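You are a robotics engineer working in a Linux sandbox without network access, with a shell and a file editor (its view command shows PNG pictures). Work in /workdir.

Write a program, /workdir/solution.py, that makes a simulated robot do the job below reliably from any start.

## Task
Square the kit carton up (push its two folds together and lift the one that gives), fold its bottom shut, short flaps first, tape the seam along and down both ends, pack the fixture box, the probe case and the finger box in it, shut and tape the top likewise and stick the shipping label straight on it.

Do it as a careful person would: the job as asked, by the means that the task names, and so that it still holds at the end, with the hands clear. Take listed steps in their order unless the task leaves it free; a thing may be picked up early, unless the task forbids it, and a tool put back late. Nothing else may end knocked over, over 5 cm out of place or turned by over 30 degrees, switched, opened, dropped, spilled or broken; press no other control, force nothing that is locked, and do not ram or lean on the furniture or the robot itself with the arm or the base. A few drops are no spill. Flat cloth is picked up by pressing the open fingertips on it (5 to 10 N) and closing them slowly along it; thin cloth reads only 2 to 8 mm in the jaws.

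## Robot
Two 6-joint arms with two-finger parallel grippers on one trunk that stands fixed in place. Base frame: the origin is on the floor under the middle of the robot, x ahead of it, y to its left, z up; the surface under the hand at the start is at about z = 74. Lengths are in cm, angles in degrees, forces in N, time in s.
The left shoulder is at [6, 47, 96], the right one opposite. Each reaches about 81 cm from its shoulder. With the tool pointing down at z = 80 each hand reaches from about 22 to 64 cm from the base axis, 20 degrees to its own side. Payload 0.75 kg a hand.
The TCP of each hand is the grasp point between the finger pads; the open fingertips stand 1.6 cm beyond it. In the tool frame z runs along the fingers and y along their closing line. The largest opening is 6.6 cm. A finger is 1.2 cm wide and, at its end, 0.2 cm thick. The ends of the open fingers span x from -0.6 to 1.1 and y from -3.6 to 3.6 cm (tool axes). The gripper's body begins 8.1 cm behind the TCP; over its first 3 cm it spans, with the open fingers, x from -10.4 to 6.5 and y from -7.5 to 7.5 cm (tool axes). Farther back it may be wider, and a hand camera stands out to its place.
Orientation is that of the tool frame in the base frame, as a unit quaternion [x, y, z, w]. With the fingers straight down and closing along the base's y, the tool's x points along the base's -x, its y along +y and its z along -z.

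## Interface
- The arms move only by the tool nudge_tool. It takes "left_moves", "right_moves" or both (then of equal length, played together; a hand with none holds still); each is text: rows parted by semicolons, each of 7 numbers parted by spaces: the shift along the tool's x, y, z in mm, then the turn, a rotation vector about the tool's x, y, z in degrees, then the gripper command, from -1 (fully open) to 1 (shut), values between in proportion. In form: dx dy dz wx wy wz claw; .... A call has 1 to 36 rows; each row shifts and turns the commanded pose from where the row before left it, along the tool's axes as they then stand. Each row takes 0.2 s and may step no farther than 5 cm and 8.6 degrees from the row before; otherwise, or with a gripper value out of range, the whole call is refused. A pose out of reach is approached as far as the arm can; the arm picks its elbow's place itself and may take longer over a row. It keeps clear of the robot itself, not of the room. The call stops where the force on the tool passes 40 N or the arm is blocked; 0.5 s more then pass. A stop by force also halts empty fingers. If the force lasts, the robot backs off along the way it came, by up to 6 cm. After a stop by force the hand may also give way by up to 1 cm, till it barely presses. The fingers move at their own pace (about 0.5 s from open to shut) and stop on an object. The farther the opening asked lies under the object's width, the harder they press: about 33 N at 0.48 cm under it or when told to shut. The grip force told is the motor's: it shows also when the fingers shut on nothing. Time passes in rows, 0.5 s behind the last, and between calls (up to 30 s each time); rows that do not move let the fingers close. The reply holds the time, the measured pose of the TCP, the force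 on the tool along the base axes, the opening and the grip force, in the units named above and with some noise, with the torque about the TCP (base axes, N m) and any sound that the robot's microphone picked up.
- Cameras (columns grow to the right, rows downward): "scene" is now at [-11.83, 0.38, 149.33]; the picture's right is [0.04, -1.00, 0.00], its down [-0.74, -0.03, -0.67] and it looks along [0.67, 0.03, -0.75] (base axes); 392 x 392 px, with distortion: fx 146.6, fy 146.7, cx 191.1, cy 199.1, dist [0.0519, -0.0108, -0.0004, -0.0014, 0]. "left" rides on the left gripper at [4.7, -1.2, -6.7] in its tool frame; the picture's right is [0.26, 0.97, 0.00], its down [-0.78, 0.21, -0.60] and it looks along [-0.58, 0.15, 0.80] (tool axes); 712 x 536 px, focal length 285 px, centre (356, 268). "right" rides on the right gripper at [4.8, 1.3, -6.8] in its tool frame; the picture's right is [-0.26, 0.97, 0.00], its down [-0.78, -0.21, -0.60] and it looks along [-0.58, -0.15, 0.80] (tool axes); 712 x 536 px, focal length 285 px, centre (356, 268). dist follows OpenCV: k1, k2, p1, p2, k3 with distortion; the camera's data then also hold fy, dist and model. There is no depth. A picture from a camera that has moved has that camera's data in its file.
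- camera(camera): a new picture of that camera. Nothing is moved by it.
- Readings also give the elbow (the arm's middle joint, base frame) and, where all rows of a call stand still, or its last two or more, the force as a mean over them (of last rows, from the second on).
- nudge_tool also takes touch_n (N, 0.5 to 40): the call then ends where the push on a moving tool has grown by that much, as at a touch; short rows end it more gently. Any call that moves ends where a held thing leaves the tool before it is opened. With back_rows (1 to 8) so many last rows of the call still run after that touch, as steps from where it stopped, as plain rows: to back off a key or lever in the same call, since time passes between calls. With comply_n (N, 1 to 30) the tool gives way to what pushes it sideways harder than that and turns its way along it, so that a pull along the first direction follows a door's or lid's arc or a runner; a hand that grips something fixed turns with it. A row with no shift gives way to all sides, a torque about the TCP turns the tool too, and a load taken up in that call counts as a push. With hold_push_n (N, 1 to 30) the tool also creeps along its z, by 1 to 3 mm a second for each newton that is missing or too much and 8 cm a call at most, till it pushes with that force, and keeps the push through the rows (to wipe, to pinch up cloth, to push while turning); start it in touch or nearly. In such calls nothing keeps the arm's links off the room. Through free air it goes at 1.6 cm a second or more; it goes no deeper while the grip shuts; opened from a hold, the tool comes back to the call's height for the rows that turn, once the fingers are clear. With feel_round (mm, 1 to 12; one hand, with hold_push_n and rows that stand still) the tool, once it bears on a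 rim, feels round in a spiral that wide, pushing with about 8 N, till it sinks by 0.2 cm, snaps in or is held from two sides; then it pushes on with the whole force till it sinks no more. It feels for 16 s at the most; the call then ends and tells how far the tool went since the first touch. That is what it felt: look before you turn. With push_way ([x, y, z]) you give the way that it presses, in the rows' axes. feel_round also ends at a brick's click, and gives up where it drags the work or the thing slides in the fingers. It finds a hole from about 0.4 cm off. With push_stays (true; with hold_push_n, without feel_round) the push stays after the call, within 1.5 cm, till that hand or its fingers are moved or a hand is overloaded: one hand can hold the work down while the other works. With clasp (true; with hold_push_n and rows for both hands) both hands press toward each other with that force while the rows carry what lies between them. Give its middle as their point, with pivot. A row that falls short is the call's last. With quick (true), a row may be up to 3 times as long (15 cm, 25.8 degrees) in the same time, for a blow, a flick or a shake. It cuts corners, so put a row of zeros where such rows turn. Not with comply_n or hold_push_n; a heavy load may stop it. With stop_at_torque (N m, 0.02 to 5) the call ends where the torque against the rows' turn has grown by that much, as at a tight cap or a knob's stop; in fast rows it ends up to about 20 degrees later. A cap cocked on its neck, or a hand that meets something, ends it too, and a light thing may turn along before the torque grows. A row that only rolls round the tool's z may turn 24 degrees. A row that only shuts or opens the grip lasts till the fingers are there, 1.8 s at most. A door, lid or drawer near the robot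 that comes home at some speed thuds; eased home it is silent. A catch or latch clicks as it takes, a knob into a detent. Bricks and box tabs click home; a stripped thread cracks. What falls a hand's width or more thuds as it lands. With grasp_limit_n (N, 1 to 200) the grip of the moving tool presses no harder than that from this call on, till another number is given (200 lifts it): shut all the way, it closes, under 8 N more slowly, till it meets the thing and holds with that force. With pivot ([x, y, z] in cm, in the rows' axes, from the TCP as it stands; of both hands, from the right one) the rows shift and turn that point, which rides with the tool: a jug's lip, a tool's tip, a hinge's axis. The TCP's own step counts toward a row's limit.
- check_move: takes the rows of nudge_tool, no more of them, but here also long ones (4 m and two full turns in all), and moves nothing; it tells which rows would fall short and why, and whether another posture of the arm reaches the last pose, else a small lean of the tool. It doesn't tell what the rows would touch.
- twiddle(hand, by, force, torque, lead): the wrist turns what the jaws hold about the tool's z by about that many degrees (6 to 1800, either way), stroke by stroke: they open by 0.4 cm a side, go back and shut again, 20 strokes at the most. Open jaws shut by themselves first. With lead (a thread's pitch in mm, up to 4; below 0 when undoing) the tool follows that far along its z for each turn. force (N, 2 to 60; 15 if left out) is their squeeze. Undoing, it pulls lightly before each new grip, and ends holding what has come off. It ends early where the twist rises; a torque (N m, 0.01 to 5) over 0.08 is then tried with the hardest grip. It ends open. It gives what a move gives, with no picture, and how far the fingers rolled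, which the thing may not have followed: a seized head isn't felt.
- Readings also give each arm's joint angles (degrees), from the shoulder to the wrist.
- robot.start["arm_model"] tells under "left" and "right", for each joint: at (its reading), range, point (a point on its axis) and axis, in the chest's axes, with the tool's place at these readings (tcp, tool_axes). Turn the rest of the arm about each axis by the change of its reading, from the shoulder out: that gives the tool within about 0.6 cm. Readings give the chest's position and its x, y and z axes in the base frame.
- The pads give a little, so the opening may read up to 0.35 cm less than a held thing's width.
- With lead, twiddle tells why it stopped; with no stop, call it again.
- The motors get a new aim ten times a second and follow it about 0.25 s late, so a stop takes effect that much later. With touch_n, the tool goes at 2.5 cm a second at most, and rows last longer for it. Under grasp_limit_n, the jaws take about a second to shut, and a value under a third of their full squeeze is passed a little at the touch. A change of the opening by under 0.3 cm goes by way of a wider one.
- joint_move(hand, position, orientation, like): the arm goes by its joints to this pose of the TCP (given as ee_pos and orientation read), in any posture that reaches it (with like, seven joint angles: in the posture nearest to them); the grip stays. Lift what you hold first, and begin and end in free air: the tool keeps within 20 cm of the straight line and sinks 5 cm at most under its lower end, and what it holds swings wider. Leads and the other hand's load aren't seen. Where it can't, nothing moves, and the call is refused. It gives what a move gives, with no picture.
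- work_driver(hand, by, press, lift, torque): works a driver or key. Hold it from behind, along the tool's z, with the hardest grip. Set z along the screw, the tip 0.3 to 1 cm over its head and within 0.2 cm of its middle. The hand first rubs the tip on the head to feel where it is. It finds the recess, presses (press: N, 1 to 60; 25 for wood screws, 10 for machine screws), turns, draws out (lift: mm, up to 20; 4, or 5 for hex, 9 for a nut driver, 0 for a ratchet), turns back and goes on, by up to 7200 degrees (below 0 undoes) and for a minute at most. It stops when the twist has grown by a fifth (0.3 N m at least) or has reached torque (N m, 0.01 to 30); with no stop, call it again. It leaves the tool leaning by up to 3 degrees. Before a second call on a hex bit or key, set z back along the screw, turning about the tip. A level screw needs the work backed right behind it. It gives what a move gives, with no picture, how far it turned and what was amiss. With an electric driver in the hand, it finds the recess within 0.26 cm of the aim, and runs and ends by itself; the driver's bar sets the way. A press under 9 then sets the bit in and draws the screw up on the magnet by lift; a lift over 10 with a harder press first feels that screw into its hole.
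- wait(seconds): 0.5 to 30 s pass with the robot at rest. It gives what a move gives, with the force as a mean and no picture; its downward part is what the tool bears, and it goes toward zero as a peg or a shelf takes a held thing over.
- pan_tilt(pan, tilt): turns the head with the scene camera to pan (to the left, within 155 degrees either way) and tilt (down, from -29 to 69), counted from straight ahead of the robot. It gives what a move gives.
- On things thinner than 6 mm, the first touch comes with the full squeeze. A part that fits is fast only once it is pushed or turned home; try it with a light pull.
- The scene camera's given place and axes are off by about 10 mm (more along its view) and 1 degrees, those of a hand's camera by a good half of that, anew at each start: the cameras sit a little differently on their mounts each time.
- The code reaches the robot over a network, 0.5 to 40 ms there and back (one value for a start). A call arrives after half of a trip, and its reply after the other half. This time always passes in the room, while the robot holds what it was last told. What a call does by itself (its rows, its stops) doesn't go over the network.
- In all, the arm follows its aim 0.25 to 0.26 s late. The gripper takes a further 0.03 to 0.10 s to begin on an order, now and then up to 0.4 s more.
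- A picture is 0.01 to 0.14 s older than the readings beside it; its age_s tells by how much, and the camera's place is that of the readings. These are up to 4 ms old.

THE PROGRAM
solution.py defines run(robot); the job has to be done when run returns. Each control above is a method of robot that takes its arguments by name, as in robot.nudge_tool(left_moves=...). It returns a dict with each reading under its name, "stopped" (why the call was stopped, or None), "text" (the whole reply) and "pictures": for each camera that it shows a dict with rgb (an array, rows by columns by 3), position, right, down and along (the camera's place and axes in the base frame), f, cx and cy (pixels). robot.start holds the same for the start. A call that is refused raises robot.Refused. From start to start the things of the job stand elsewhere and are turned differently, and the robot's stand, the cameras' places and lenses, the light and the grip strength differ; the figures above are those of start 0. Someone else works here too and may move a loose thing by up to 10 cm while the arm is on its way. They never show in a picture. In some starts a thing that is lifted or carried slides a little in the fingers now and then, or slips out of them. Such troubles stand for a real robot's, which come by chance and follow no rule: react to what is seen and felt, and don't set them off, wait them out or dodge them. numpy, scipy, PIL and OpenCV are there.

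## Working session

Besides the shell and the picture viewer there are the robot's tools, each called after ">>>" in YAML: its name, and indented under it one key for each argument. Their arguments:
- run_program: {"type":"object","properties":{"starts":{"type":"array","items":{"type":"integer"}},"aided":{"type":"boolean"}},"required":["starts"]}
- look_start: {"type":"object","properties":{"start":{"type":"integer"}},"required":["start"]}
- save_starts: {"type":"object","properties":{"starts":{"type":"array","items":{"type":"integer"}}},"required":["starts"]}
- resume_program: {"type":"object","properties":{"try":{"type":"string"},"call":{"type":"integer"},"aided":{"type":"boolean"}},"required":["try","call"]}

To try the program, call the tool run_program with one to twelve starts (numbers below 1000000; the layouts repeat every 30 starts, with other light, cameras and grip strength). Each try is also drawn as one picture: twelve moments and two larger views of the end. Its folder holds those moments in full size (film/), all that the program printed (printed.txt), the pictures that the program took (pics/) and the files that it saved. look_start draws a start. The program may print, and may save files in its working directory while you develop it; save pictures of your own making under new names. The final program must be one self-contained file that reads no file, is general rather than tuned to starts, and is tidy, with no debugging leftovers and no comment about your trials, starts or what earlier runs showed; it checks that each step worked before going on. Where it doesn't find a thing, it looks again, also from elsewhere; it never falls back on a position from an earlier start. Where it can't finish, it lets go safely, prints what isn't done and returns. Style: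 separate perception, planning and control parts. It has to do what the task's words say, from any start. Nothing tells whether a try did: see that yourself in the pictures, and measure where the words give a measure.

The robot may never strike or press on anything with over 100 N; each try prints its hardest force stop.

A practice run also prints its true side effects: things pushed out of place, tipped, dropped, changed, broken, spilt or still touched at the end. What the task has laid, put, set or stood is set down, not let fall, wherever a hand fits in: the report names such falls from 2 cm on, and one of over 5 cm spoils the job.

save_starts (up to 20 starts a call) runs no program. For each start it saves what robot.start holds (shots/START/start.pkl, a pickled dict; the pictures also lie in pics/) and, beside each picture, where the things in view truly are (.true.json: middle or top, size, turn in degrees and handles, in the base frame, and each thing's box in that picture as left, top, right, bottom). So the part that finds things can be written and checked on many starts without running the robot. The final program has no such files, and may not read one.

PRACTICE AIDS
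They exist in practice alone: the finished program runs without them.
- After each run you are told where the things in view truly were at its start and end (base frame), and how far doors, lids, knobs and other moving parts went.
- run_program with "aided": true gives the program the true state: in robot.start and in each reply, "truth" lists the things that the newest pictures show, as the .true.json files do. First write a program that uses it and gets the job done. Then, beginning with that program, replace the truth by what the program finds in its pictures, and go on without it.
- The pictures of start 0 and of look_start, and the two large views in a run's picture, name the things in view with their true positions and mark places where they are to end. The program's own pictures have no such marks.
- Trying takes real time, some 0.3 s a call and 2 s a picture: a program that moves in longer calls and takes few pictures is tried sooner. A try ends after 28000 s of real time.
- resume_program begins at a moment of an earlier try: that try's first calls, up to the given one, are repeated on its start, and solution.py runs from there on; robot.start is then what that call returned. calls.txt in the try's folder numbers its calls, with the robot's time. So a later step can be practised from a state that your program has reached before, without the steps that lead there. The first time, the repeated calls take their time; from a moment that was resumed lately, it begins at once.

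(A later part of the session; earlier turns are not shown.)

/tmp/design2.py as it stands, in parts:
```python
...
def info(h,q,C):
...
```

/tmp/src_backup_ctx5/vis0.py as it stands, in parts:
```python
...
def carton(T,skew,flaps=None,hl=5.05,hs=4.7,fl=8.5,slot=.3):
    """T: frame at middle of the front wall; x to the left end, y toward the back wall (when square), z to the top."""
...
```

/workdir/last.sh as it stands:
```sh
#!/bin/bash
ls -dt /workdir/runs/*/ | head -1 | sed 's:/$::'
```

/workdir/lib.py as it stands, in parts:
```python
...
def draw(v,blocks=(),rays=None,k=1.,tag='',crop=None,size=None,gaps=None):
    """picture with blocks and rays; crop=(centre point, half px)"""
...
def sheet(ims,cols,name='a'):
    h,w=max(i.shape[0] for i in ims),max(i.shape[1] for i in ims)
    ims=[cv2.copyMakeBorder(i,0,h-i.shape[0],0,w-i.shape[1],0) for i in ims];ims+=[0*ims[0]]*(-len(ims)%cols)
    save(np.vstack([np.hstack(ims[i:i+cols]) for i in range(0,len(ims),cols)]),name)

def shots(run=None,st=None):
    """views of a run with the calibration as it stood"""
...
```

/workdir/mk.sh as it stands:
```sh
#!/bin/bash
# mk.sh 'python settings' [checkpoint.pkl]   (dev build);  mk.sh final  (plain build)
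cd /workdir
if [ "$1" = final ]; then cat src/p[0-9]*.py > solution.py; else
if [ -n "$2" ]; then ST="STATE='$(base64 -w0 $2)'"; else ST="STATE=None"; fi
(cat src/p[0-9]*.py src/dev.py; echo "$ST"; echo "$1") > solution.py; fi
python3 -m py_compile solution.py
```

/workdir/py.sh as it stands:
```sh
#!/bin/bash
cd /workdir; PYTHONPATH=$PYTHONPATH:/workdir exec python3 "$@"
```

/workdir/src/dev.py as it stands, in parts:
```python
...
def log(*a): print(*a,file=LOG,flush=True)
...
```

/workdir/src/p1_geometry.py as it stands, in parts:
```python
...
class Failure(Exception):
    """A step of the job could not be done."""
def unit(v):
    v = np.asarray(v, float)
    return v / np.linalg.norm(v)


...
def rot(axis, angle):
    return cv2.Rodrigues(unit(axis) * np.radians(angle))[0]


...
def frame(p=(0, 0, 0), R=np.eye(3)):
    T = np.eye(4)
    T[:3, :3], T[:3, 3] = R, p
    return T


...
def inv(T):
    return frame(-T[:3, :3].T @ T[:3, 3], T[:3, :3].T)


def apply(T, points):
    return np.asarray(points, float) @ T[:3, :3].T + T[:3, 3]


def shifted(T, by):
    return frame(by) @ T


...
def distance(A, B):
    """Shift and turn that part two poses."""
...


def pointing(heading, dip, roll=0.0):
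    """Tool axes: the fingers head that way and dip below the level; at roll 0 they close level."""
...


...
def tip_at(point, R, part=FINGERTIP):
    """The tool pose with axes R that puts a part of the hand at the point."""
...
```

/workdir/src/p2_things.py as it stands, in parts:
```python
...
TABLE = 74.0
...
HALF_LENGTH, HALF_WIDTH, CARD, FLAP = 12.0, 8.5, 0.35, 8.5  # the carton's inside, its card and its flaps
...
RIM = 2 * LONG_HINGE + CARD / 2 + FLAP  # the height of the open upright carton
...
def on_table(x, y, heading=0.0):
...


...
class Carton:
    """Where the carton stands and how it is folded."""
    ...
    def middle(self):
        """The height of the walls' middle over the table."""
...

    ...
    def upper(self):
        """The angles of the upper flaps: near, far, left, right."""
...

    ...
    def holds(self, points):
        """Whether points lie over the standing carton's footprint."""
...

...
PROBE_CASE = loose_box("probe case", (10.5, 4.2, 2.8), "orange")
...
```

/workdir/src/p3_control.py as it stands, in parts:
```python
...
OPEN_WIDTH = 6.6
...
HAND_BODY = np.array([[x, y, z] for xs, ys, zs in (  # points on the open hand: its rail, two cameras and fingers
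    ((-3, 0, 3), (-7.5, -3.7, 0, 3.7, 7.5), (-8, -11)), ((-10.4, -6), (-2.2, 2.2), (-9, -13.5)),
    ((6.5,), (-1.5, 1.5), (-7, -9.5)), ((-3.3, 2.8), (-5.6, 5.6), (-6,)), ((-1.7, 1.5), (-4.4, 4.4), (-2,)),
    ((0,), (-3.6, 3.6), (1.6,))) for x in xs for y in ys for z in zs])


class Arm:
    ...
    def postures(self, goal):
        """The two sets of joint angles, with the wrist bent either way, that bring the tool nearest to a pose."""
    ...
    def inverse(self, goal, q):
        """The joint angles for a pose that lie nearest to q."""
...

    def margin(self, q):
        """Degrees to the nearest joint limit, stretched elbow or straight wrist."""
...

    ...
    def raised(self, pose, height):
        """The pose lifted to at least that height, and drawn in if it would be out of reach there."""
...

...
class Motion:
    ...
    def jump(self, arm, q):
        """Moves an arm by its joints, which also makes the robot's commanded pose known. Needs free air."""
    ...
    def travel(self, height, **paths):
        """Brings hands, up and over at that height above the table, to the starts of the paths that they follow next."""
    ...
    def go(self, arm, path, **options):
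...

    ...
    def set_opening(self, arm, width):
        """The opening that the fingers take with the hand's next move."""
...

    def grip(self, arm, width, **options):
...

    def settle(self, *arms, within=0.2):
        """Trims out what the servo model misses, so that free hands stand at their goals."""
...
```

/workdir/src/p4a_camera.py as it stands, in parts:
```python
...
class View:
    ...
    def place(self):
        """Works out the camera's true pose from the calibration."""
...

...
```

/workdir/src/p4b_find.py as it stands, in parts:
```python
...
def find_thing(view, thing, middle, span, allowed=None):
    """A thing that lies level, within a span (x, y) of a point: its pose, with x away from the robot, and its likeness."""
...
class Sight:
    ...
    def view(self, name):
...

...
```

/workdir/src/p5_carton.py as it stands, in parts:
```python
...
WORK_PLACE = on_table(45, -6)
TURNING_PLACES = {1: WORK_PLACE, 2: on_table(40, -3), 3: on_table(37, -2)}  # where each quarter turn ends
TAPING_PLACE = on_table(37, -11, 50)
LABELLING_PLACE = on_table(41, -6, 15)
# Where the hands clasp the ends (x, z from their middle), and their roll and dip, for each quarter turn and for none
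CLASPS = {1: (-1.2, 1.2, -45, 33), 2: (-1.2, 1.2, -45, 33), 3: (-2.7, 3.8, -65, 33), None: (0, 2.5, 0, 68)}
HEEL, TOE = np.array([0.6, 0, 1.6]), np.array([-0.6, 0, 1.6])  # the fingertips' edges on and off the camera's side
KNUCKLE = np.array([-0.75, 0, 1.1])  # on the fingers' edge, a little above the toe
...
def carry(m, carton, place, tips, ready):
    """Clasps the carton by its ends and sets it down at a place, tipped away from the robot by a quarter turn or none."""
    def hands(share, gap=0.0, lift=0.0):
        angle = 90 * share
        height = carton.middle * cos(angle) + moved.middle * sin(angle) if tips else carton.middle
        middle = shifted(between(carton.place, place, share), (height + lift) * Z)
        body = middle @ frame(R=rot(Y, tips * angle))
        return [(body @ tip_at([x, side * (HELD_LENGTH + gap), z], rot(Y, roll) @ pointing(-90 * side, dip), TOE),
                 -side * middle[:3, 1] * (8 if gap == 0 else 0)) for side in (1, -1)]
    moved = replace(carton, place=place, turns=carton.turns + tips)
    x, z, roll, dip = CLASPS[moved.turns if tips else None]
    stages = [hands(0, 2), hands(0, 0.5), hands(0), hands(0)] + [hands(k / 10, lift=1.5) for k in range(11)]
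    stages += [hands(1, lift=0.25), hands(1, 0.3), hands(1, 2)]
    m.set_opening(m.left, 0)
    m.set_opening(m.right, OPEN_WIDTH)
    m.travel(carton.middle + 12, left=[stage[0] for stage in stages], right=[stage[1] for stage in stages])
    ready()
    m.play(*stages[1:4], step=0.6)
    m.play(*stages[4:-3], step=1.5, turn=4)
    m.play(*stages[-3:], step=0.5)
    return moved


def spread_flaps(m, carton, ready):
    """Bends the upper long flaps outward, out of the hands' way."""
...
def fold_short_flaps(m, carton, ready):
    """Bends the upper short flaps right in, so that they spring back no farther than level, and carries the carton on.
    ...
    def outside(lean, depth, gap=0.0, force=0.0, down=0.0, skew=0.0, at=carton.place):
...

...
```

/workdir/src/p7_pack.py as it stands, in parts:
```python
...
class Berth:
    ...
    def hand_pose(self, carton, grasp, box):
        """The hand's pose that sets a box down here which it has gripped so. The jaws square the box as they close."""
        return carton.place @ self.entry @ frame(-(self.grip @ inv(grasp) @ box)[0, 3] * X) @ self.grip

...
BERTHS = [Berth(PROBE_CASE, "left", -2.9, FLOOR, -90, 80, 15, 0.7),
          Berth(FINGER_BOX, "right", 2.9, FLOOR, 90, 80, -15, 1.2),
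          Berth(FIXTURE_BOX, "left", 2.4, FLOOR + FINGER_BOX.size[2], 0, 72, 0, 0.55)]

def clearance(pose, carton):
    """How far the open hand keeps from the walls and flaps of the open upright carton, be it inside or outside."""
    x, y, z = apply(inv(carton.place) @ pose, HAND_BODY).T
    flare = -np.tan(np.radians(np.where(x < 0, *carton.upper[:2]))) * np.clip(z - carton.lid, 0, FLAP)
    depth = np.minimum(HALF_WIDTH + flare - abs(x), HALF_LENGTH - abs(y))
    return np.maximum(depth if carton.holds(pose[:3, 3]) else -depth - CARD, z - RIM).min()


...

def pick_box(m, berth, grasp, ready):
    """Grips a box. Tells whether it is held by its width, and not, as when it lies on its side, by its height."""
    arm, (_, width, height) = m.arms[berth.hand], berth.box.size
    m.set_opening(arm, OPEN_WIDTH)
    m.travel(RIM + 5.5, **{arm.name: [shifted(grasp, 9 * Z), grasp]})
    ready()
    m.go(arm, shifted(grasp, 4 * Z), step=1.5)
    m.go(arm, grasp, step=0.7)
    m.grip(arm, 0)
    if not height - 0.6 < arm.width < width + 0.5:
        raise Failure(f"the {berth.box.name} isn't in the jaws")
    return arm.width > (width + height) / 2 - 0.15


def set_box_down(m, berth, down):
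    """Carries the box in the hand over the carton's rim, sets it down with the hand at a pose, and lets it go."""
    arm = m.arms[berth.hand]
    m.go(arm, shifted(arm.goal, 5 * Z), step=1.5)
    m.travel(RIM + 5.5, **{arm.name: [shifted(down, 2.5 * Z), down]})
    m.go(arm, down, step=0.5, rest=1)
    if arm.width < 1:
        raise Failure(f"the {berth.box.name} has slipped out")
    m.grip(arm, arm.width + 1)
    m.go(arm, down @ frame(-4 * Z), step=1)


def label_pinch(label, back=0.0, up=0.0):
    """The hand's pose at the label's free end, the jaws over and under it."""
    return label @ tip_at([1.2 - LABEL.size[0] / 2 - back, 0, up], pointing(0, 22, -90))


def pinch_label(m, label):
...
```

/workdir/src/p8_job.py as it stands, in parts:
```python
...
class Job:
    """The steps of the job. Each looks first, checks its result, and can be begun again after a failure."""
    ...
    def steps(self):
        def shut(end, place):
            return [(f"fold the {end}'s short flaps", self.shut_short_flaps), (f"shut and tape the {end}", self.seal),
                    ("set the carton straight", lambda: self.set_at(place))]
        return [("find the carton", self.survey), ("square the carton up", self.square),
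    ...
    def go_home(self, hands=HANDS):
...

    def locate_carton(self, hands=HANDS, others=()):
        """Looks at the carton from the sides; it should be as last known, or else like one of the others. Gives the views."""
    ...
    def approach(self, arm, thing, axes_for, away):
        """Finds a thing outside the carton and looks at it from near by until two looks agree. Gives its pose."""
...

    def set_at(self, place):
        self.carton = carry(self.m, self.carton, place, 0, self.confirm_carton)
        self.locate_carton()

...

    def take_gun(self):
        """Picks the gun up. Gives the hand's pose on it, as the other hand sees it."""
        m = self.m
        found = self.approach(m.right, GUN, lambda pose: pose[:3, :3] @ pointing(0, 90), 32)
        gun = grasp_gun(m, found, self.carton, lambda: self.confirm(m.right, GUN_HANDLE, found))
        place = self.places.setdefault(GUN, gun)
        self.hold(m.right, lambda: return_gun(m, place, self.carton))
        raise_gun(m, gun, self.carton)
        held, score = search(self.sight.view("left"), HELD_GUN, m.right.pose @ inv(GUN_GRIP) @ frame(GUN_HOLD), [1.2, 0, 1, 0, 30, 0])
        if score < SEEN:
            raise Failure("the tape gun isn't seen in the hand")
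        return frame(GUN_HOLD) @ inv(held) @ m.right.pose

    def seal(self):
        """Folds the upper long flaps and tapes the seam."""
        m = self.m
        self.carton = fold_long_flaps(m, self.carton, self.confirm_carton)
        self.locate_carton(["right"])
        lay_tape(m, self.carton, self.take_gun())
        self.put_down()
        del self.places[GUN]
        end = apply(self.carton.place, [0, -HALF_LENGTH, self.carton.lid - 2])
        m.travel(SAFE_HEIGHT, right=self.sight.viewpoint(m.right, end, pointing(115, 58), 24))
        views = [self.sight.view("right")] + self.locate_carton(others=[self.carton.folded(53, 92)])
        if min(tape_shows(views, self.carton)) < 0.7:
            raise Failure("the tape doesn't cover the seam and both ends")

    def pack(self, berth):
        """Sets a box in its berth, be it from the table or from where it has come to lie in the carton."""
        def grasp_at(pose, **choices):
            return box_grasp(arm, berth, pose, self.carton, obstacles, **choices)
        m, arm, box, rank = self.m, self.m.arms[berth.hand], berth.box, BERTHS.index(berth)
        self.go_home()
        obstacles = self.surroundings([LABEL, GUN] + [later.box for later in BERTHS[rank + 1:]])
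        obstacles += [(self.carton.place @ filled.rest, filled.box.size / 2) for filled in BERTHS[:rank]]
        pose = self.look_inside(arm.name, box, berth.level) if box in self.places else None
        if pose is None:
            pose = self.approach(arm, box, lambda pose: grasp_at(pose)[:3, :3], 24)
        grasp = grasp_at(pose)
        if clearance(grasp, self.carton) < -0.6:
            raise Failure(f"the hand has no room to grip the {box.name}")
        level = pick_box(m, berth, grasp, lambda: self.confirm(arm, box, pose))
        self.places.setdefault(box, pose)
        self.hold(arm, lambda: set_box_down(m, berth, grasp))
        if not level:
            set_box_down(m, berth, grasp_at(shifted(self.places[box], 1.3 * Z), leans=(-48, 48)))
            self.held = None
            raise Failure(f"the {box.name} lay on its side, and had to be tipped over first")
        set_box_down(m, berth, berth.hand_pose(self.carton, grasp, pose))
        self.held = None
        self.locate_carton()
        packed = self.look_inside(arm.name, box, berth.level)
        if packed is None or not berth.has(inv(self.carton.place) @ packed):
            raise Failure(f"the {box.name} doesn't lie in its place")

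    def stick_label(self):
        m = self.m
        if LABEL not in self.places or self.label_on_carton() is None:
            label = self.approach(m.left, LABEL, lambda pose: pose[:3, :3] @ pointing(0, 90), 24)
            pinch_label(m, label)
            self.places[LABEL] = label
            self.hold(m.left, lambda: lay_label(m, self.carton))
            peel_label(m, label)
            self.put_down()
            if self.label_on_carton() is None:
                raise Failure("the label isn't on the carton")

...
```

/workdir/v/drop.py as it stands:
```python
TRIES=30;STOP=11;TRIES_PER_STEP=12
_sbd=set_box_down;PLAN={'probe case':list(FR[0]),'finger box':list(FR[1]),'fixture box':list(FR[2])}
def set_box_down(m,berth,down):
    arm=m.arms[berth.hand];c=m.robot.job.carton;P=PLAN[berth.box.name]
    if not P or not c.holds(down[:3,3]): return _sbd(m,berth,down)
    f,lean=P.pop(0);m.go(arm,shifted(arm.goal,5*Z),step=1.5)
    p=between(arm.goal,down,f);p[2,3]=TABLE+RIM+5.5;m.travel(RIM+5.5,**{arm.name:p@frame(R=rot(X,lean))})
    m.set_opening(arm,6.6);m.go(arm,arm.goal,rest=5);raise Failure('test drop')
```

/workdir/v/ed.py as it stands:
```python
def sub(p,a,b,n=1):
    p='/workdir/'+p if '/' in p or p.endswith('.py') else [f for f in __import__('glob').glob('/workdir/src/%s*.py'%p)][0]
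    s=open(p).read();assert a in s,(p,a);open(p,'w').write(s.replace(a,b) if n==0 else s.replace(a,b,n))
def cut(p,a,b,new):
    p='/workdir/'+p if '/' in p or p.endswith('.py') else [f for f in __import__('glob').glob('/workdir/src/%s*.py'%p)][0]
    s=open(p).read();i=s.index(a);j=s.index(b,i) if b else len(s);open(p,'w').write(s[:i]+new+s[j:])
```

>>> resume_program:
  try: "074_start12"
  call: 271
  aided: true

```text
start 12: the program ran to its end; ended at 1211 s after 520 calls; force stops 0; side effects: pk probes was dropped, not set down; probe case was let fall 15 cm into its place; picture: runs/076_start12/film.png
truly, at the start (base frame, cm): kit carton middle [48.0, -1.5, 74.2], turned -90.0 degrees; fixture box middle [39.3, 33.2, 76.2], turned 90.0 degrees; kit carton inside top [43.5, -1.5, 82.8], turned -90.0 degrees; probe case middle [48.1, 24.8, 75.4], turned -85.0 degrees; finger box middle [39.5, -42.3, 75.7], turned -85.0 degrees; shipping label middle [63.4, 25.6, 81.5], turned -68.0 degrees; kit carton left bottom flap middle [39.0, 2.0, 74.9], turned to 0.0 degrees (shut 90.0, open 0.0); kit carton front bottom flap middle [38.6, -1.5, 74.2], turned to 0.0 degrees (shut 90.0, open 0.0); kit carton left wall middle [48.0, 2.0, 74.9], turned to 2.0 degrees (shut 90.0, open 0.0); kit carton back bottom flap middle [38.6, -18.5, 75.2], turned to 0.0 degrees (shut 90.0, open 0.0); kit carton left top flap middle [57.0, 2.0, 74.9], turned to 0.0 degrees (shut 90.0, open 0.0); kit carton back wall middle [48.0, -18.5, 75.2], turned to 178.0 degrees (shut 90.0, open 0.0); kit carton front top flap middle [57.4, -1.5, 74.2], turned to 0.0 degrees (shut 90.0, open 0.0); label feeder middle [65.8, 26.6, 77.7], turned -68.0 degrees; kit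 carton back top flap middle [57.4, -18.5, 75.2], turned to 0.0 degrees (shut 90.0, open 0.0)
truly, at the end (base frame, cm): kit carton middle [43.1, -8.8, 79.2], turned -87.0 degrees; fixture box middle [39.3, 33.2, 76.2], turned 90.0 degrees; kit carton inside top [34.4, -9.2, 74.8], turned -87.0 degrees; probe case middle [30.1, -8.9, 76.1], turned -74.0 degrees; finger box middle [39.2, -41.9, 75.7], turned -84.0 degrees; shipping label middle [63.4, 25.6, 81.5], turned -68.0 degrees; kit carton back top flap middle [24.7, -10.4, 88.5], turned to -14.4 degrees (shut 90.0, open 0.0); kit carton left top flap middle [33.7, 2.6, 88.2], turned to 0.3 degrees (shut 90.0, open 0.0); kit carton right top flap middle [35.1, -21.7, 88.2], turned to -0.0 degrees (shut 90.0, open 0.0); kit carton front top flap middle [44.1, -8.7, 88.5], turned to -14.1 degrees (shut 90.0, open 0.0); kit carton back wall middle [25.8, -10.4, 79.2], turned to 92.3 degrees (shut 90.0, open 0.0); kit carton left wall middle [33.7, 2.6, 79.2], turned to 87.7 degrees (shut 90.0, open 0.0); kit carton left bottom flap middle [34.1, -1.7, 74.6], turned to 89.8 degrees (shut 90.0, open 0.0); kit carton right wall middle [35.1, -21.7, 79.2], turned to 87.7 degrees (shut 90.0, open 0.0); kit carton back bottom flap middle [30.1, -10.1, 74.2], turned to 90.0 degrees (shut 90.0, open 0.0); kit carton front bottom flap middle [38.7, -9.0, 74.2], turned to 90.1 degrees (shut 90.0, open 0.0)
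truly, parts that move: kit carton left bottom flap turns from 90 (shut) to 0 (open) degrees: 0 at the start, 0 to 90 on the way, 89.8 at the end; kit carton front bottom flap turns from 90 (shut) to 0 (open) degrees: 0 at the start, 0 to 90.2 on the way, 90.1 at the end; kit carton left wall turns from 90 (shut) to 0 (open) degrees: 2 at the start, 2 to 87.7 on the way, 87.7 at the end; kit carton back bottom flap turns from 90 (shut) to 0 (open) degrees: 0 at the start, 0 to 90.1 on the way, 90 at the end; kit carton left top flap turns from 90 (shut) to 0 (open) degrees: 0 at the start, 0 to 1.3 on the way, 0.3 at the end; kit carton back wall turns from 90 (shut) to 0 (open) degrees: 178 at the start, 92.3 to 178 on the way, 92.3 at the end; kit carton front top flap turns from 90 (shut) to 0 (open) degrees: 0 at the start, -14.4 to 0 on the way, -14.1 at the end; kit carton back top flap turns from 90 (shut) to 0 (open) degrees: 0 at the start, -15 to 0 on the way, -14.4 at the end
Trying to pack the probe case: test drop.
Trying to pack the probe case: test drop.
Trying to pack the probe case: the probe case doesn't lie in its place.
Trying to pack the probe case: the probe case isn't in the jaws.
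Trying to pack the probe case: the probe case isn't in the jaws.
Trying to pack the probe case: the probe case isn't in the jaws.
Trying to pack the probe case: the probe case isn't in the jaws.
Trying to pack the probe case: the probe case has been moved.
Trying to pack the probe case: the probe case isn't in the jaws.
Trying to pack the probe case: the probe case isn't in the jaws.
Trying to pack the probe case: the probe case isn't in the jaws.
Trying to pack the probe case: the probe case isn't in the jaws.
Not done: pack the probe case; pack the finger box; pack the fixture box; fold the top's short flaps; shut and tape the top; set the carton straight; stick the label on; rub the label down; withdraw the hands.
```

```bash
cd /workdir && grep -vE "fit|tape gun|^     #|scene|AUDIT|STEP" $(./last.sh)/log.txt | cut -c1-120 | head -n 50
```

```text
  #285 see probe case hand 0.62 [48.3 24.5 75.4] -84 t0 | ([48.1, 24.8, 75.4], -85.0, 0)
  #291 see probe case hand 0.57 [48.3 24.3 75.4] -85 t0 | ([48.1, 24.8, 75.4], -85.0, 0)
   #299 ! heard: thud
FAIL test drop
  inside probe case 0.13 [ 6.2 12.7  5.2] -76 | true (array([ 7.2, 22.1,  1.4]), -83.0, 0)
  inside probe case 0.00 [-9.4 -7.1  2.2] 57 | true (array([ 7.2, 22.1,  1.4]), -83.0, 0)
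  #353 see probe case hand 0.66 [45.5 19.3 75.4] -86 t0 | ([45.2, 19.6, 75.4], -86.0, 0)
  #357 see probe case hand 0.50 [45.6 18.7 75.4] -87 t0 | ([45.2, 19.6, 75.4], -86.0, 0)
   #370 ! heard: thud
FAIL test drop
  inside probe case 0.73 [-2.   1.2  2.2] -73 | true (array([-2. ,  1.1,  2.1]), -74.0, 180)
  #403 see probe case hand 0.57 [32.4 -9.2 76.2] -74 t0 | ([32.8, -8.9, 76.1], -73.0, 180)
  inside probe case 0.72 [-2.9  0.9  2.2] 88 | true (array([-2.8,  0.8,  2.1]), -92.0, 180)
FAIL the probe case doesn't lie in its place
  inside probe case 0.70 [-2.9  0.9  2.2] 89 | true (array([-2.8,  0.8,  2.1]), -92.0, 180)
  #474 see probe case hand 0.66 [31.7 -9.7 76.2] 90 t0 | ([31.9, -9.2, 76.1], -91.0, 180)
FAIL the probe case isn't in the jaws
  inside probe case 0.73 [-2.9  0.9  2.2] 88 | true (array([-2.8,  0.8,  2.1]), -92.0, 180)
  #514 see probe case hand 0.67 [31.7 -9.6 76.2] 89 t0 | ([31.9, -9.2, 76.1], -91.0, 180)
FAIL the probe case isn't in the jaws
  inside probe case 0.71 [-2.9  0.9  2.2] 89 | true (array([-2.9,  0.9,  2.1]), -92.0, 180)
  #555 see probe case hand 0.69 [31.6 -9.6 76.2] 90 t0 | ([31.7, -9.2, 76.1], -90.0, 180)
FAIL the probe case isn't in the jaws
  inside probe case 0.72 [-2.9  0.9  2.2] 89 | true (array([-2.9,  0.9,  2.1]), -92.0, 180)
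  #590 see probe case hand 0.68 [31.6 -9.6 76.2] 90 t0 | ([31.7, -9.2, 76.1], -90.0, 180)
FAIL the probe case isn't in the jaws
  inside probe case 0.71 [-2.9  1.   2.2] 88 | true (array([-2.9,  0.9,  2.1]), -92.0, 180)
  #635 see probe case hand 0.54 [ 31.5 -11.3  76.2] 88 t0 | ([31.7, -9.2, 76.1], -90.0, 180)
FAIL the probe case has been moved
  inside probe case 0.73 [-2.9  0.9  2.2] 88 | true (array([-2.9,  0.9,  2.1]), -92.0, 180)
  #671 see probe case hand 0.59 [31.7 -9.7 76.2] 91 t0 | ([31.7, -9.2, 76.1], -90.0, 180)
FAIL the probe case isn't in the jaws
  inside probe case 0.74 [-4.8  1.2  2.2] 89 | true (array([-4.8,  1.1,  2.1]), -92.0, 180)
  #709 see probe case hand 0.56 [29.6 -9.3 76.2] 90 t0 | ([29.8, -9.0, 76.1], -90.0, 180)
FAIL the probe case isn't in the jaws
  inside probe case 0.73 [-4.6  1.1  2.2] -85 | true (array([-4.5,  1.1,  2.1]), -86.0, 180)
  #748 see probe case hand 0.57 [29.7 -9.2 76.2] -84 t0 | ([29.9, -8.9, 76.1], -84.0, 180)
FAIL the probe case isn't in the jaws
  inside probe case 0.77 [-4.3  1.1  2.2] -77 | true (array([-4.2,  1. ,  2.1]), -78.0, 180)
  #782 see probe case hand 0.54 [29.8 -9.  76.2] -75 t0 | ([30.0, -8.8, 76.1], -75.0, 180)
FAIL the probe case isn't in the jaws
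calls 791 t 1211.0 cpu 99
```

```bash
cd /workdir && R=$(./last.sh); grep -A1 "isn't in the jaws" $R/log.txt | grep "#" | cut -c1-75 | head -n 9; grep -E "fit 2|AUDIT" $R/log.txt | sed 's/ t3 sh.*|/ |/; s/bb=.*\[/[/' | cut -c1-100 | head -n 16; cat > t.py <<'E'
from lib import *
V={v.info['n']:v for v in shots()}
ims=[]
for n in (403,474):
    v=V[n];c=Carton(**v.info['carton']);P=v.info['pose']['left'];G=shifted(P,-9*Z);print((inv(c.place)@G).round(2),clearance(G,c),v.info['motors']['left'])
    ims.append(draw(v,k=.6,tag=n))
sheet(ims,2)
E
./py.sh t.py
```

```text
     #477 l p[ 32.3 -10.2 82. ] e[ 0.4 -1. 4.8] 2d F[ 0 3 -1] w0.0 r p[ 30.
     #517 l p[31.7 -9.7 83.3] e[-0.2 -0.5 6.2] 1d F[-1 4 2] w0.0 r p[ 30.2 
     #558 l p[31.7 -9.5 80.2] e[-0.1 -0.4 3. ] 1d F[ 7 -12 -2] w0.0 r p[ 30
     #593 l p[ 32.1 -10.1 80.7] e[ 0.4 -1. 3.5] 2d F[ 4 -7 -3] w0.0 r p[ 30
     #674 l p[ 32.1 -10.1 79.5] e[ 0.4 -1. 2.3] 2d F[-1 2 -1] w0.0 r p[ 30.
     #712 l p[30.2 -8.9 77.3] e[ 0.2 -0. 0.2] 1d F[ 3 -4 5] w5.0 r p[ 30.1 
     #751 l p[30.3 -8.7 77.3] e[0.2 0.1 0.2] 0d F[0 2 6] w4.9 r p[ 30.3 -30
     #785 l p[30.2 -8.8 77.2] e[ 0. -0.2 0.1] 0d F[ 1 -1 6] w4.8 r p[ 30. -
   AUDIT #301 left margin -4 at [ 26.  50.  21.  27. 127. -50.] step 7
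   AUDIT #302 left margin -4 at [ 26.  50.  21.  27. 127. -50.] step 13
  #309 fit 2 0.93 (36.9 -2.4) -4.1 | [36.9 -2.1 79.2]
   AUDIT #365 left margin -4 at [ 48.  64.  11.  47. 125. -27.] step 19
   AUDIT #372 left margin -4 at [ 47.  61.  11.  48. 128. -25.] step 1
   AUDIT #373 left margin -5 at [ 47.  59.  11.  49. 129. -22.] step 16
   AUDIT #376 left margin 1 at [ 47.  46.  32.  45. 123. -30.] step 9
   AUDIT #377 left margin 4 at [ 47.  41.  41.  43. 120. -33.] step 6
  #382 fit 2 0.99 (34.7 -10.4) -0.0 | [ 34.8 -10.   79.2]
   AUDIT #405 left margin 1 at [ 59.  70.  31.  19.  75. -17.] step 1
   AUDIT #407 left margin 1 at [ 59.  70.  31.  19.  75. -17.] step 2
   AUDIT #410 left margin -5 at [ 60.  76.  11.  18.  92. -28.] step 9
   AUDIT #415 left margin -8 at [ 60.  79.  11.  18.  89. -29.] step 0
   AUDIT #417 left margin -8 at [ 60.  79.  11.  18.  89. -29.] step 1
   AUDIT #418 left margin -4 at [ 58.  75.  11.  18.  93. -29.] step 17
  #423 fit 2 0.98 (34.7 -10.4) 0.2 | [ 34.8 -10.   79.2]
[[-0.32  0.93 -0.2  -1.66]
 [ 0.93  0.27 -0.24  1.45]
 [-0.17 -0.27 -0.95  3.02]
 [ 0.    0.    0.    1.  ]] 0.40723990225440687 [ 57.3  65.7  19.7  19.9  90.4 -16.7]
[[-0.01  0.99 -0.14 -3.15]
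 [ 0.99 -0.01 -0.14  2.45]
 [-0.14 -0.14 -0.98  4.6 ]
 [ 0.    0.    0.    1.  ]] -0.2769105532448304 [ 60.   62.6  21.5  13.5  94.4 -30.8]
```

View /workdir/v/a.png

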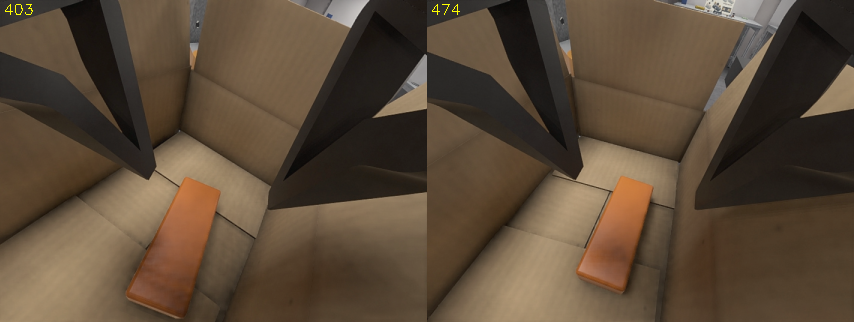

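```bash
cd /workdir && cat > v/x.py <<'E'
def _pack(self,berth):
    m=self.m;arm=m.left;self.go_home()
    for b,cases in ((BERTHS[0],((0,12),(0,-24),(16,0),(24,0),(24,12),(16,-12))),(BERTHS[2],((0,12),(-16,0),(-24,0)))):
      for lean,skew in cases:
        pose=self.approach(arm,b.box,lambda p:pointing(-50,80),24) if (lean,skew)==cases[0] else find_thing(self.sight.view('left'),b.box,pose[:3,3],(3,3))[0]
        g=max((pose@frame(R=rot(Z,f+skew)@rot(X,lean))@b.grip for f in (0,180)),key=lambda g:arm.margin(arm.postures(g)[0])-abs(arm.postures(g)[0][5])/10)
        m.set_opening(arm,6.6);m.travel(10,left=[shifted(g,6*Z),g]);m.go(arm,g,step=.7);W=[]
        for k in range(4):
            m.grip(arm,0);W.append(arm.width)
            if k==0:
                m.go(arm,shifted(g,1*Z));W.append(-arm.width);m.go(arm,g)
            m.grip(arm,min(6.6,arm.width+.8))
        log('case',b.box.name,lean,skew,W);m.set_opening(arm,6.6);m.go(arm,shifted(g,9*Z),step=1.5)
    raise Done
Job.pack=_pack
E
./mk.sh "$(cat v/x.py)" runs/074_start12/ck_8.pkl
```

```text
(no output)
```

>>> resume_program:
  try: "074_start12"
  call: 271

```text
start 12: the program ran to its end; ended at 786 s after 183 calls; force stops 0; side effects: none; picture: runs/077_start12/film.png
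truly, at the start (base frame, cm): kit carton middle [48.0, -1.5, 74.2], turned -90.0 degrees; fixture box middle [39.3, 33.2, 76.2], turned 90.0 degrees; kit carton inside top [43.5, -1.5, 82.8], turned -90.0 degrees; probe case middle [48.1, 24.8, 75.4], turned -85.0 degrees; finger box middle [39.5, -42.3, 75.7], turned -85.0 degrees; shipping label middle [63.4, 25.6, 81.5], turned -68.0 degrees; kit carton left bottom flap middle [39.0, 2.0, 74.9], turned to 0.0 degrees (shut 90.0, open 0.0); kit carton front bottom flap middle [38.6, -1.5, 74.2], turned to 0.0 degrees (shut 90.0, open 0.0); kit carton left wall middle [48.0, 2.0, 74.9], turned to 2.0 degrees (shut 90.0, open 0.0); kit carton back bottom flap middle [38.6, -18.5, 75.2], turned to 0.0 degrees (shut 90.0, open 0.0); kit carton left top flap middle [57.0, 2.0, 74.9], turned to 0.0 degrees (shut 90.0, open 0.0); kit carton back wall middle [48.0, -18.5, 75.2], turned to 178.0 degrees (shut 90.0, open 0.0); kit carton front top flap middle [57.4, -1.5, 74.2], turned to 0.0 degrees (shut 90.0, open 0.0); label feeder middle [65.8, 26.6, 77.7], turned -68.0 degrees; kit carton back top flap middle [57.4, -18.5, 75.2], turned to 0.0 degrees (shut 90.0, open 0.0)
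truly, at the end (base frame, cm): kit carton middle [45.5, -3.4, 79.2], turned -96.0 degrees; fixture box middle [38.6, 33.5, 76.2], turned 97.0 degrees; probe case middle [50.9, 26.2, 75.4], turned -52.0 degrees; finger box middle [39.2, -41.9, 75.7], turned -84.0 degrees; shipping label middle [63.4, 25.6, 81.5], turned -68.0 degrees; kit carton right top flap middle [35.7, -15.0, 88.2], turned to -0.0 degrees (shut 90.0, open 0.0); kit carton left top flap middle [38.1, 9.2, 88.2], turned to 1.5 degrees (shut 90.0, open 0.0); kit carton left wall middle [38.1, 9.3, 79.2], turned to 87.7 degrees (shut 90.0, open 0.0); kit carton right wall middle [35.7, -15.0, 79.2], turned to 87.7 degrees (shut 90.0, open 0.0); label feeder middle [65.8, 26.6, 77.7], turned -68.0 degrees; kit carton back top flap middle [27.1, -2.2, 88.5], turned to -14.9 degrees (shut 90.0, open 0.0); kit carton left bottom flap middle [37.8, 5.0, 74.6], turned to 89.9 degrees (shut 90.0, open 0.0); kit carton front top flap middle [46.6, -3.5, 88.5], turned to -14.4 degrees (shut 90.0, open 0.0); kit carton right bottom flap middle [35.9, -10.7, 74.6], turned to 89.9 degrees (shut 90.0, open 0.0); red tape gun middle [48.4, -45.2, 76.9], turned 19.0 degrees; kit carton back wall middle [28.2, -2.3, 79.2], turned to 92.3 degrees (shut 90.0, open 0.0)
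truly, parts that move: kit carton left bottom flap turns from 90 (shut) to 0 (open) degrees: 0 at the start, 0 to 90 on the way, 89.9 at the end; kit carton front bottom flap turns from 90 (shut) to 0 (open) degrees: 0 at the start, 0 to 90.2 on the way, 90.2 at the end; kit carton left wall turns from 90 (shut) to 0 (open) degrees: 2 at the start, 2 to 87.7 on the way, 87.7 at the end; kit carton back bottom flap turns from 90 (shut) to 0 (open) degrees: 0 at the start, 0 to 90.1 on the way, 90.1 at the end; kit carton left top flap turns from 90 (shut) to 0 (open) degrees: 0 at the start, 0 to 2 on the way, 1.5 at the end; kit carton back wall turns from 90 (shut) to 0 (open) degrees: 178 at the start, 92.3 to 178 on the way, 92.3 at the end; kit carton front top flap turns from 90 (shut) to 0 (open) degrees: 0 at the start, -14.4 to 0 on the way, -14.4 at the end; kit carton back top flap turns from 90 (shut) to 0 (open) degrees: 0 at the start, -15 to 0 on the way, -14.9 at the end
```

```bash
cd /workdir && grep -E "case .*\[[0-9]|FAIL|!" $(./last.sh)/log.txt | grep -v see | cut -c1-120; for r in 074_start0 074_start7; do grep -A12 -E "STEP (3|5|11|13) " runs/$r/log.txt | grep "fit 2" | sed 's/ t[0-9] sh.*//' | tr '\n' ' '; echo; done
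```

```text
case probe case 0 12 [4.34, -4.3, 4.31, 4.27, 4.27]
case probe case 0 -24 [4.23, -4.23, 4.22, 4.24, 4.22]
case probe case 16 0 [4.45, -4.33, 4.51, 4.49, 4.5]
case probe case 24 0 [4.68, -4.34, 0.01, 0.0, 0.0]
case probe case 24 12 [4.83, -4.37, 0.01, 0.0, 0.0]
case probe case 16 -12 [0.0, -0.0, 0.01, 0.0, 0.0]
case fixture box 0 12 [5.77, -5.77, 5.73, 5.72, 5.71]
case fixture box -16 0 [5.94, -5.67, 5.93, 5.94, 5.92]
case fixture box -24 0 [6.31, -5.69, 6.38, 6.35, 6.35]
  #110 fit 2 0.98 (37.6 -10.3) 51.5   #198 fit 2 0.92 (43.3 -6.0) 2.1   #224 fit 2 0.91 (39.9 -3.2) 0.6   #248 fit 2 0.96 (36.9 -1.9) -1.5   #259 fit 2 0.97 (36.6 -2.4) -5.7   #463 fit 2 1.00 (37.3 -10.7) 46.7   #557 fit 2 0.99 (41.0 -6.2) 12.5   #597 fit 2 0.99 (40.9 -6.1) 12.4 
  #118 fit 2 0.98 (37.5 -10.6) 53.0   #213 fit 2 1.00 (43.0 -6.0) 3.1   #238 fit 2 0.97 (40.2 -3.2) 1.2   #265 fit 2 1.00 (37.2 -1.9) -1.2   #281 fit 2 1.00 (36.8 -2.5) -5.5   #457 fit 2 1.00 (37.3 -10.8) 48.4   #562 fit 2 1.00 (41.0 -6.0) 13.0   #617 fit 2 0.98 (40.9 -5.9) 12.9 
```

```bash
cd /workdir && cat > e.py <<'E'
from ed import *
cut('p7','    m.grip(arm, 0)\n    if not height','def label_pinch','''    m.grip(arm, 0)
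    m.go(arm, shifted(grasp, 2 * Z), step=1)
    if not height - 0.6 < arm.width < width + 0.8:
        raise Failure(f"the {berth.box.name} isn't in the jaws")
    return arm.width > (width + height) / 2


def set_box_down(m, berth, down, ready=lambda: None):
    """Carries the box in the hand over the carton's rim, sets it down with the hand at a pose, and lets it go."""
    arm = m.arms[berth.hand]
    m.go(arm, shifted(arm.goal, 3 * Z), step=1.5)
    m.travel(RIM + 5.5, **{arm.name: [arm.raised(down, TABLE + RIM + 5.5), down]})
    ready()
    m.go(arm, shifted(down, 2.5 * Z), step=2)
    m.settle(arm)
    m.go(arm, down, step=0.5, rest=1)
    if arm.width < 1:
        raise Failure(f"the {berth.box.name} has slipped out")
    m.grip(arm, arm.width + 1)
    m.go(arm, down @ frame(-4 * Z), step=1)


''')
sub('p7','The jaws square the box as they close.','The jaws square a box as they lift it.')
sub('p8','berth.hand_pose(self.carton, grasp, pose))','berth.hand_pose(self.carton, grasp, pose), self.confirm_carton)')
cut('p8','    def set_at','    def take_gun','''    def set_at(self, place, within):
        """Carries the carton to a place, unless it stands within so many cm, and four times as many degrees, of it."""
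        if max(np.divide(distance(self.carton.place, place), (1, 4))) > within:
            self.carton = carry(self.m, self.carton, place, 0, self.confirm_carton)
            self.locate_carton()

    def open_top(self):
        self.set_at(PACKING_PLACE, 3)
        self.carton = spread_flaps(self.m, self.carton, self.confirm_carton)
        self.locate_carton()
        if max(self.carton.upper[:2]) > -7:
            raise Failure("the long flaps haven't stayed apart")

    def shut_short_flaps(self):
        self.set_at(TURNING_PLACES[self.carton.turns], 4)
        self.carton = fold_short_flaps(self.m, self.carton, self.confirm_carton)
        self.locate_carton()

''')
sub('p8','lambda: self.set_at(place))','lambda: self.set_at(place, 1.5))')
sub('p8','''        self.carton = fold_long_flaps''','''        self.set_at(TAPING_PLACE, 2)
        self.carton = fold_long_flaps''')
sub('p8','''        self.go_home()
        obstacles = self''','''        self.set_at(PACKING_PLACE, 3)
        self.go_home()
        obstacles = self''')
sub('p8','''            label = self.approach(m.left''','''            self.set_at(LABELLING_PLACE, 3)
            label = self.approach(m.left''')
sub('p5','''TURNING_PLACES = {1: WORK_PLACE, 2: on_table(40, -3), 3: on_table(37, -2)}''','''PACKING_PLACE = on_table(37, -2)
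TURNING_PLACES = {1: WORK_PLACE, 2: on_table(40, -3), 3: PACKING_PLACE}''')
cut('p5','# Where the hands clasp','HEEL, TOE','''# Where the hands clasp the ends (x, z from their middle), and their roll and dip, for each quarter turn
CLASPS = {1: (-1.2, 1.2, -45, 33), 2: (-1.2, 1.2, -45, 33), 3: (-2.7, 3.8, -65, 33)}
''')
sub('p5','CLASPS[moved.turns if tips else None]','CLASPS[moved.turns] if tips else (0, 2.5, 0, 68 if carton.upper[2] > 45 else 55)')
sub('v/drop.py','def set_box_down(m,berth,down):','def set_box_down(m,berth,down,*a):');sub('v/drop.py','_sbd(m,berth,down)','_sbd(m,berth,down,*a)')
sub('v/drop.py',"p@frame(R=rot(X,lean))","arm.raised(p@frame(R=rot(X,lean)),0)")
E
PYTHONPATH=v python3 e.py; ./mk.sh "FR=[[(0.1,-50),(1,10)],[(1,-50)],[(0.6,0)]]
$(cat v/drop.py)" runs/074_start12/ck_8.pkl
```

```text
(no output)
```

>>> resume_program:
  try: "074_start12"
  call: 271
  aided: true

```text
start 12: the program ran to its end; ended at 1027 s after 372 calls; force stops 0; side effects: pk probes was dropped, not set down; probe case was let fall 21 cm into its place; picture: runs/078_start12/film.png
truly, at the start (base frame, cm): kit carton middle [48.0, -1.5, 74.2], turned -90.0 degrees; fixture box middle [39.3, 33.2, 76.2], turned 90.0 degrees; kit carton inside top [43.5, -1.5, 82.8], turned -90.0 degrees; probe case middle [48.1, 24.8, 75.4], turned -85.0 degrees; finger box middle [39.5, -42.3, 75.7], turned -85.0 degrees; shipping label middle [63.4, 25.6, 81.5], turned -68.0 degrees; kit carton left bottom flap middle [39.0, 2.0, 74.9], turned to 0.0 degrees (shut 90.0, open 0.0); kit carton front bottom flap middle [38.6, -1.5, 74.2], turned to 0.0 degrees (shut 90.0, open 0.0); kit carton left wall middle [48.0, 2.0, 74.9], turned to 2.0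 degrees (shut 90.0, open 0.0); kit carton back bottom flap middle [38.6, -18.5, 75.2], turned to 0.0 degrees (shut 90.0, open 0.0); kit carton left top flap middle [57.0, 2.0, 74.9], turned to 0.0 degrees (shut 90.0, open 0.0); kit carton back wall middle [48.0, -18.5, 75.2], turned to 178.0 degrees (shut 90.0, open 0.0); kit carton front top flap middle [57.4, -1.5, 74.2], turned to 0.0 degrees (shut 90.0, open 0.0); label feeder middle [65.8, 26.6, 77.7], turned -68.0 degrees; kit carton back top flap middle [57.4, -18.5, 75.2], turned to 0.0 degrees (shut 90.0, open 0.0)
truly, at the end (base frame, cm): kit carton middle [44.7, -2.3, 79.3], turned -93.0 degrees; fixture box middle [39.0, 33.8, 76.2], turned 90.0 degrees; kit carton inside top [36.0, -1.8, 74.8], turned -93.0 degrees; probe case middle [30.0, 1.3, 76.1], turned 87.0 degrees; finger box middle [39.2, -41.9, 75.7], turned -84.0 degrees; shipping label middle [63.4, 25.6, 81.5], turned -68.0 degrees; kit carton left top flap middle [36.6, 10.0, 88.2], turned to 0.0 degrees (shut 90.0, open 0.0); kit carton back top flap middle [26.2, -2.0, 88.5], turned to -14.8 degrees (shut 90.0, open 0.0); kit carton right top flap middle [35.4, -14.3, 88.2], turned to -0.0 degrees (shut 90.0, open 0.0); kit carton front top flap middle [45.8, -2.3, 88.5], turned to -14.3 degrees (shut 90.0, open 0.0); kit carton left wall middle [36.6, 10.0, 79.3], turned to 87.7 degrees (shut 90.0, open 0.0); kit carton back wall middle [27.3, -2.1, 79.2], turned to 92.3 degrees (shut 90.0, open 0.0); kit carton right wall middle [35.4, -14.3, 79.2], turned to 87.7 degrees (shut 90.0, open 0.0); kit carton left bottom flap middle [36.6, 5.7, 74.6], turned to 89.9 degrees (shut 90.0, open 0.0); kit carton back bottom flap middle [31.7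, -2.3, 74.2], turned to 90.1 degrees (shut 90.0, open 0.0); kit carton front bottom flap middle [40.4, -2.1, 74.2], turned to 89.9 degrees (shut 90.0, open 0.0)
truly, parts that move: kit carton left bottom flap turns from 90 (shut) to 0 (open) degrees: 0 at the start, 0 to 90 on the way, 89.9 at the end; kit carton front bottom flap turns from 90 (shut) to 0 (open) degrees: 0 at the start, 0 to 90.2 on the way, 89.9 at the end; kit carton left wall turns from 90 (shut) to 0 (open) degrees: 2 at the start, 2 to 87.7 on the way, 87.7 at the end; kit carton back bottom flap turns from 90 (shut) to 0 (open) degrees: 0 at the start, 0 to 90.1 on the way, 90.1 at the end; kit carton left top flap turns from 90 (shut) to 0 (open) degrees: 0 at the start, 0 to 0 on the way, 0 at the end; kit carton back wall turns from 90 (shut) to 0 (open) degrees: 178 at the start, 92.3 to 178 on the way, 92.3 at the end; kit carton front top flap turns from 90 (shut) to 0 (open) degrees: 0 at the start, -14.4 to 0 on the way, -14.3 at the end; kit carton back top flap turns from 90 (shut) to 0 (open) degrees: 0 at the start, -15 to 0 on the way, -14.8 at the end
Trying to pack the probe case: test drop.
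Trying to pack the probe case: test drop.
Trying to pack the probe case: the hand has no room to grip the probe case.
Trying to pack the probe case: the hand has no room to grip the probe case.
Trying to pack the probe case: the hand has no room to grip the probe case.
Trying to pack the probe case: the hand has no room to grip the probe case.
Trying to pack the probe case: the hand has no room to grip the probe case.
Trying to pack the probe case: the hand has no room to grip the probe case.
Trying to pack the probe case: the hand has no room to grip the probe case.
Trying to pack the probe case: the hand has no room to grip the probe case.
Trying to pack the probe case: the hand has no room to grip the probe case.
Trying to pack the probe case: the hand has no room to grip the probe case.
Not done: pack the probe case; pack the finger box; pack the fixture box; fold the top's short flaps; shut and tape the top; set the carton straight; stick the label on; rub the label down; withdraw the hands.
```

```bash
cd /workdir && grep -vE "fit|tape gun|^     #|scene|AUDIT|STEP" $(./last.sh)/log.txt | cut -c1-120 | head -n 50
```

```text
  #287 see probe case hand 0.63 [48.4 24.4 75.4] -86 t0 | ([48.1, 24.8, 75.4], -85.0, 0)
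  #293 see probe case hand 0.52 [48.3 24.2 75.4] -85 t0 | ([48.1, 24.8, 75.4], -85.0, 0)
   #303 ! heard: thud
FAIL test drop
  inside probe case 0.00 [-7.9 -6.7  2.2] 57 | true (array([ 8.4, 30.5,  1.4]), -157.0, 180)
  inside probe case 0.00 [-9.4 -7.1  2.2] 57 | true (array([ 8.4, 30.5,  1.4]), -157.0, 180)
  #354 see probe case hand 0.66 [47.2 27.6 75.4] 19 t0 | ([46.9, 27.9, 75.4], -160.0, 180)
  #359 see probe case hand 0.48 [47.3 27.5 75.4] 18 t0 | ([46.9, 27.9, 75.4], -160.0, 180)
   #369 ! heard: thud
FAIL test drop
  inside probe case 0.57 [-6.   2.8  2.2] 90 | true (array([-6.2,  3.2,  2.1]), 90.0, 176)
FAIL the hand has no room to grip the probe case
  inside probe case 0.58 [-6.   2.8  2.2] 89 | true (array([-6.2,  3.2,  2.1]), 90.0, 176)
FAIL the hand has no room to grip the probe case
  inside probe case 0.58 [-6.   2.8  2.2] 90 | true (array([-6.2,  3.2,  2.1]), 90.0, 176)
FAIL the hand has no room to grip the probe case
  inside probe case 0.60 [-6.1  2.8  2.2] 89 | true (array([-6.2,  3.2,  2.1]), 90.0, 176)
FAIL the hand has no room to grip the probe case
  inside probe case 0.57 [-6.   2.8  2.2] 89 | true (array([-6.2,  3.2,  2.1]), 90.0, 176)
FAIL the hand has no room to grip the probe case
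  inside probe case 0.58 [-6.   2.8  2.2] 90 | true (array([-6.2,  3.2,  2.1]), 90.0, 176)
FAIL the hand has no room to grip the probe case
  inside probe case 0.56 [-6.   2.8  2.2] 89 | true (array([-6.2,  3.2,  2.1]), 90.0, 176)
FAIL the hand has no room to grip the probe case
  inside probe case 0.57 [-6.   2.8  2.2] 89 | true (array([-6.2,  3.2,  2.1]), 90.0, 176)
FAIL the hand has no room to grip the probe case
  inside probe case 0.58 [-6.   2.8  2.2] 90 | true (array([-6.2,  3.2,  2.1]), 90.0, 176)
FAIL the hand has no room to grip the probe case
  inside probe case 0.59 [-6.1  2.8  2.2] 89 | true (array([-6.2,  3.2,  2.1]), 90.0, 176)
FAIL the hand has no room to grip the probe case
calls 643 t 1026.8 cpu 110
```

```bash
cd /workdir && cat > e.py <<'E'
from ed import *
sub('p3','''    ((0,), (-3.6, 3.6), (1.6,))) for x in xs for y in ys for z in zs])
''','''    ((0,), (-3.6, 3.6), (1.6,))) for x in xs for y in ys for z in zs])
SHUT_HAND = HAND_BODY - OPEN_WIDTH / 2 * np.sign(HAND_BODY) * (HAND_BODY[:, 2:] > -7) * Y
''')
cut('p7','def clearance','def pick_box','''def clearance(pose, carton, hand=HAND_BODY):
    """How far the hand keeps from the walls and flaps of the open upright carton, be it inside or outside."""
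    x, y, z = apply(inv(carton.place) @ pose, hand).T
    flare = -np.tan(np.radians(np.where(x < 0, *carton.upper[:2]))) * np.clip(z - carton.lid, 0, FLAP)
    depth = np.minimum(HALF_WIDTH + flare - abs(x), HALF_LENGTH - abs(y))
    return np.maximum(depth if carton.holds(pose[:3, 3]) else -depth - CARD, z - RIM).min()


def ease(arm, pose, carton, obstacles, hand=HAND_BODY):
    """How easily a hand comes down to a pose between the carton and some blocks: up to 15, and under 0 if it can't."""
    gap = min((abs(apply(inv(place) @ pose, hand)) - halves).max(1).min() for place, halves in obstacles)
    room = 10 * min(gap, clearance(pose, carton, hand))
    reach = max(min(arm.margin(q), arm.margin(arm.inverse(shifted(pose, 7 * Z), q))) * (1 if q[4] > 0 else 0.3)
                for q in arm.postures(pose))
    return min(15, room, 2 * room, reach, 4 * reach)


def box_grasp(arm, berth, box, carton, obstacles, leans=range(-24, 25, 8)):
    """The best pose from which to grip a box: from either end and, for reach or room, leaning, askew or off its middle."""
    off = berth.box.size[0] / 2 - 2.2
    choices = [(box @ frame(x * X, rot(Z, flip + skew) @ rot(X, lean)) @ berth.grip, abs(lean) / 3 + abs(skew) / 3 + 2 * abs(x))
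               for flip in (0, 180) for lean in leans for skew in (-24, -12, 0, 12, 24) for x in (-off, 0, off)]
    return max(choices, key=lambda choice: ease(arm, choice[0], carton, obstacles) - choice[1])[0]


def drag_box(m, berth, box, carton, obstacles):
    """Presses the shut fingers on a box that lies too near a wall of the carton, and draws it away from there."""
    arm, outward = m.arms[berth.hand], (box[:3, 3] - carton.place[:3, 3]) * [1, 1, 0]
    way = -0.55 * outward if carton.holds(box[:3, 3]) else 5 * unit(outward)
    top = box[:3, 3] + berth.box.size[2] / 2 * Z + 0.5 * unit(way)
    press = max((tip_at(top, carton.place[:3, :3] @ rot(Z, heading) @ rot(X, lean) @ pointing(0, dip))
                 for heading in range(0, 360, 45) for lean in (0, -16, 16, -32, 32) for dip in (80, 95, 65, 110)),
                key=lambda pose: ease(arm, pose, carton, obstacles, SHUT_HAND))
    m.set_opening(arm, 0)
    m.travel(RIM + 5.5, **{arm.name: [shifted(press, 3 * Z), press]})
    m.go(arm, [(press, -4 * Z), (shifted(press, way), 3 * unit(way) - 4 * Z), shifted(press, way + 3 * Z)], step=0.4)


''')
sub('p8','''            raise Failure(f"the hand has no room to grip the {box.name}")''','''            drag_box(m, berth, pose, self.carton, obstacles)
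            raise Failure(f"the {box.name} lay too near a wall, and had to be drawn away first")''')
E
PYTHONPATH=v python3 e.py; grep -n "STEP" runs/078_start12/log.txt | sed -n 3,4p; cat > v/later.py <<'E'
_p=Job.pack;F=[]
def _pack(self,berth):
    if not F:
        F.append(1);self.m.robot.n=N
        for a in self.m.arms.values(): self.m.jump(a,a.angles)
        self.places[PROBE_CASE]=frame([48.3,24.4,75.4],rot(Z,-85));self.locate_carton()
    _p(self,berth)
Job.pack=_pack
E
```

```text
23:STEP 8 pack the probe case call 379 t=684
31:STEP 8 pack the probe case call 407 t=720
```

```bash
cd /workdir && ./mk.sh "N=379;FR=[[],[(1,-50)],[(0.6,0),(1,0)]]
$(cat v/drop.py v/later.py)
VERBOSE={'drag_box'}" runs/074_start12/ck_8.pkl
```

```text
(no output)
```

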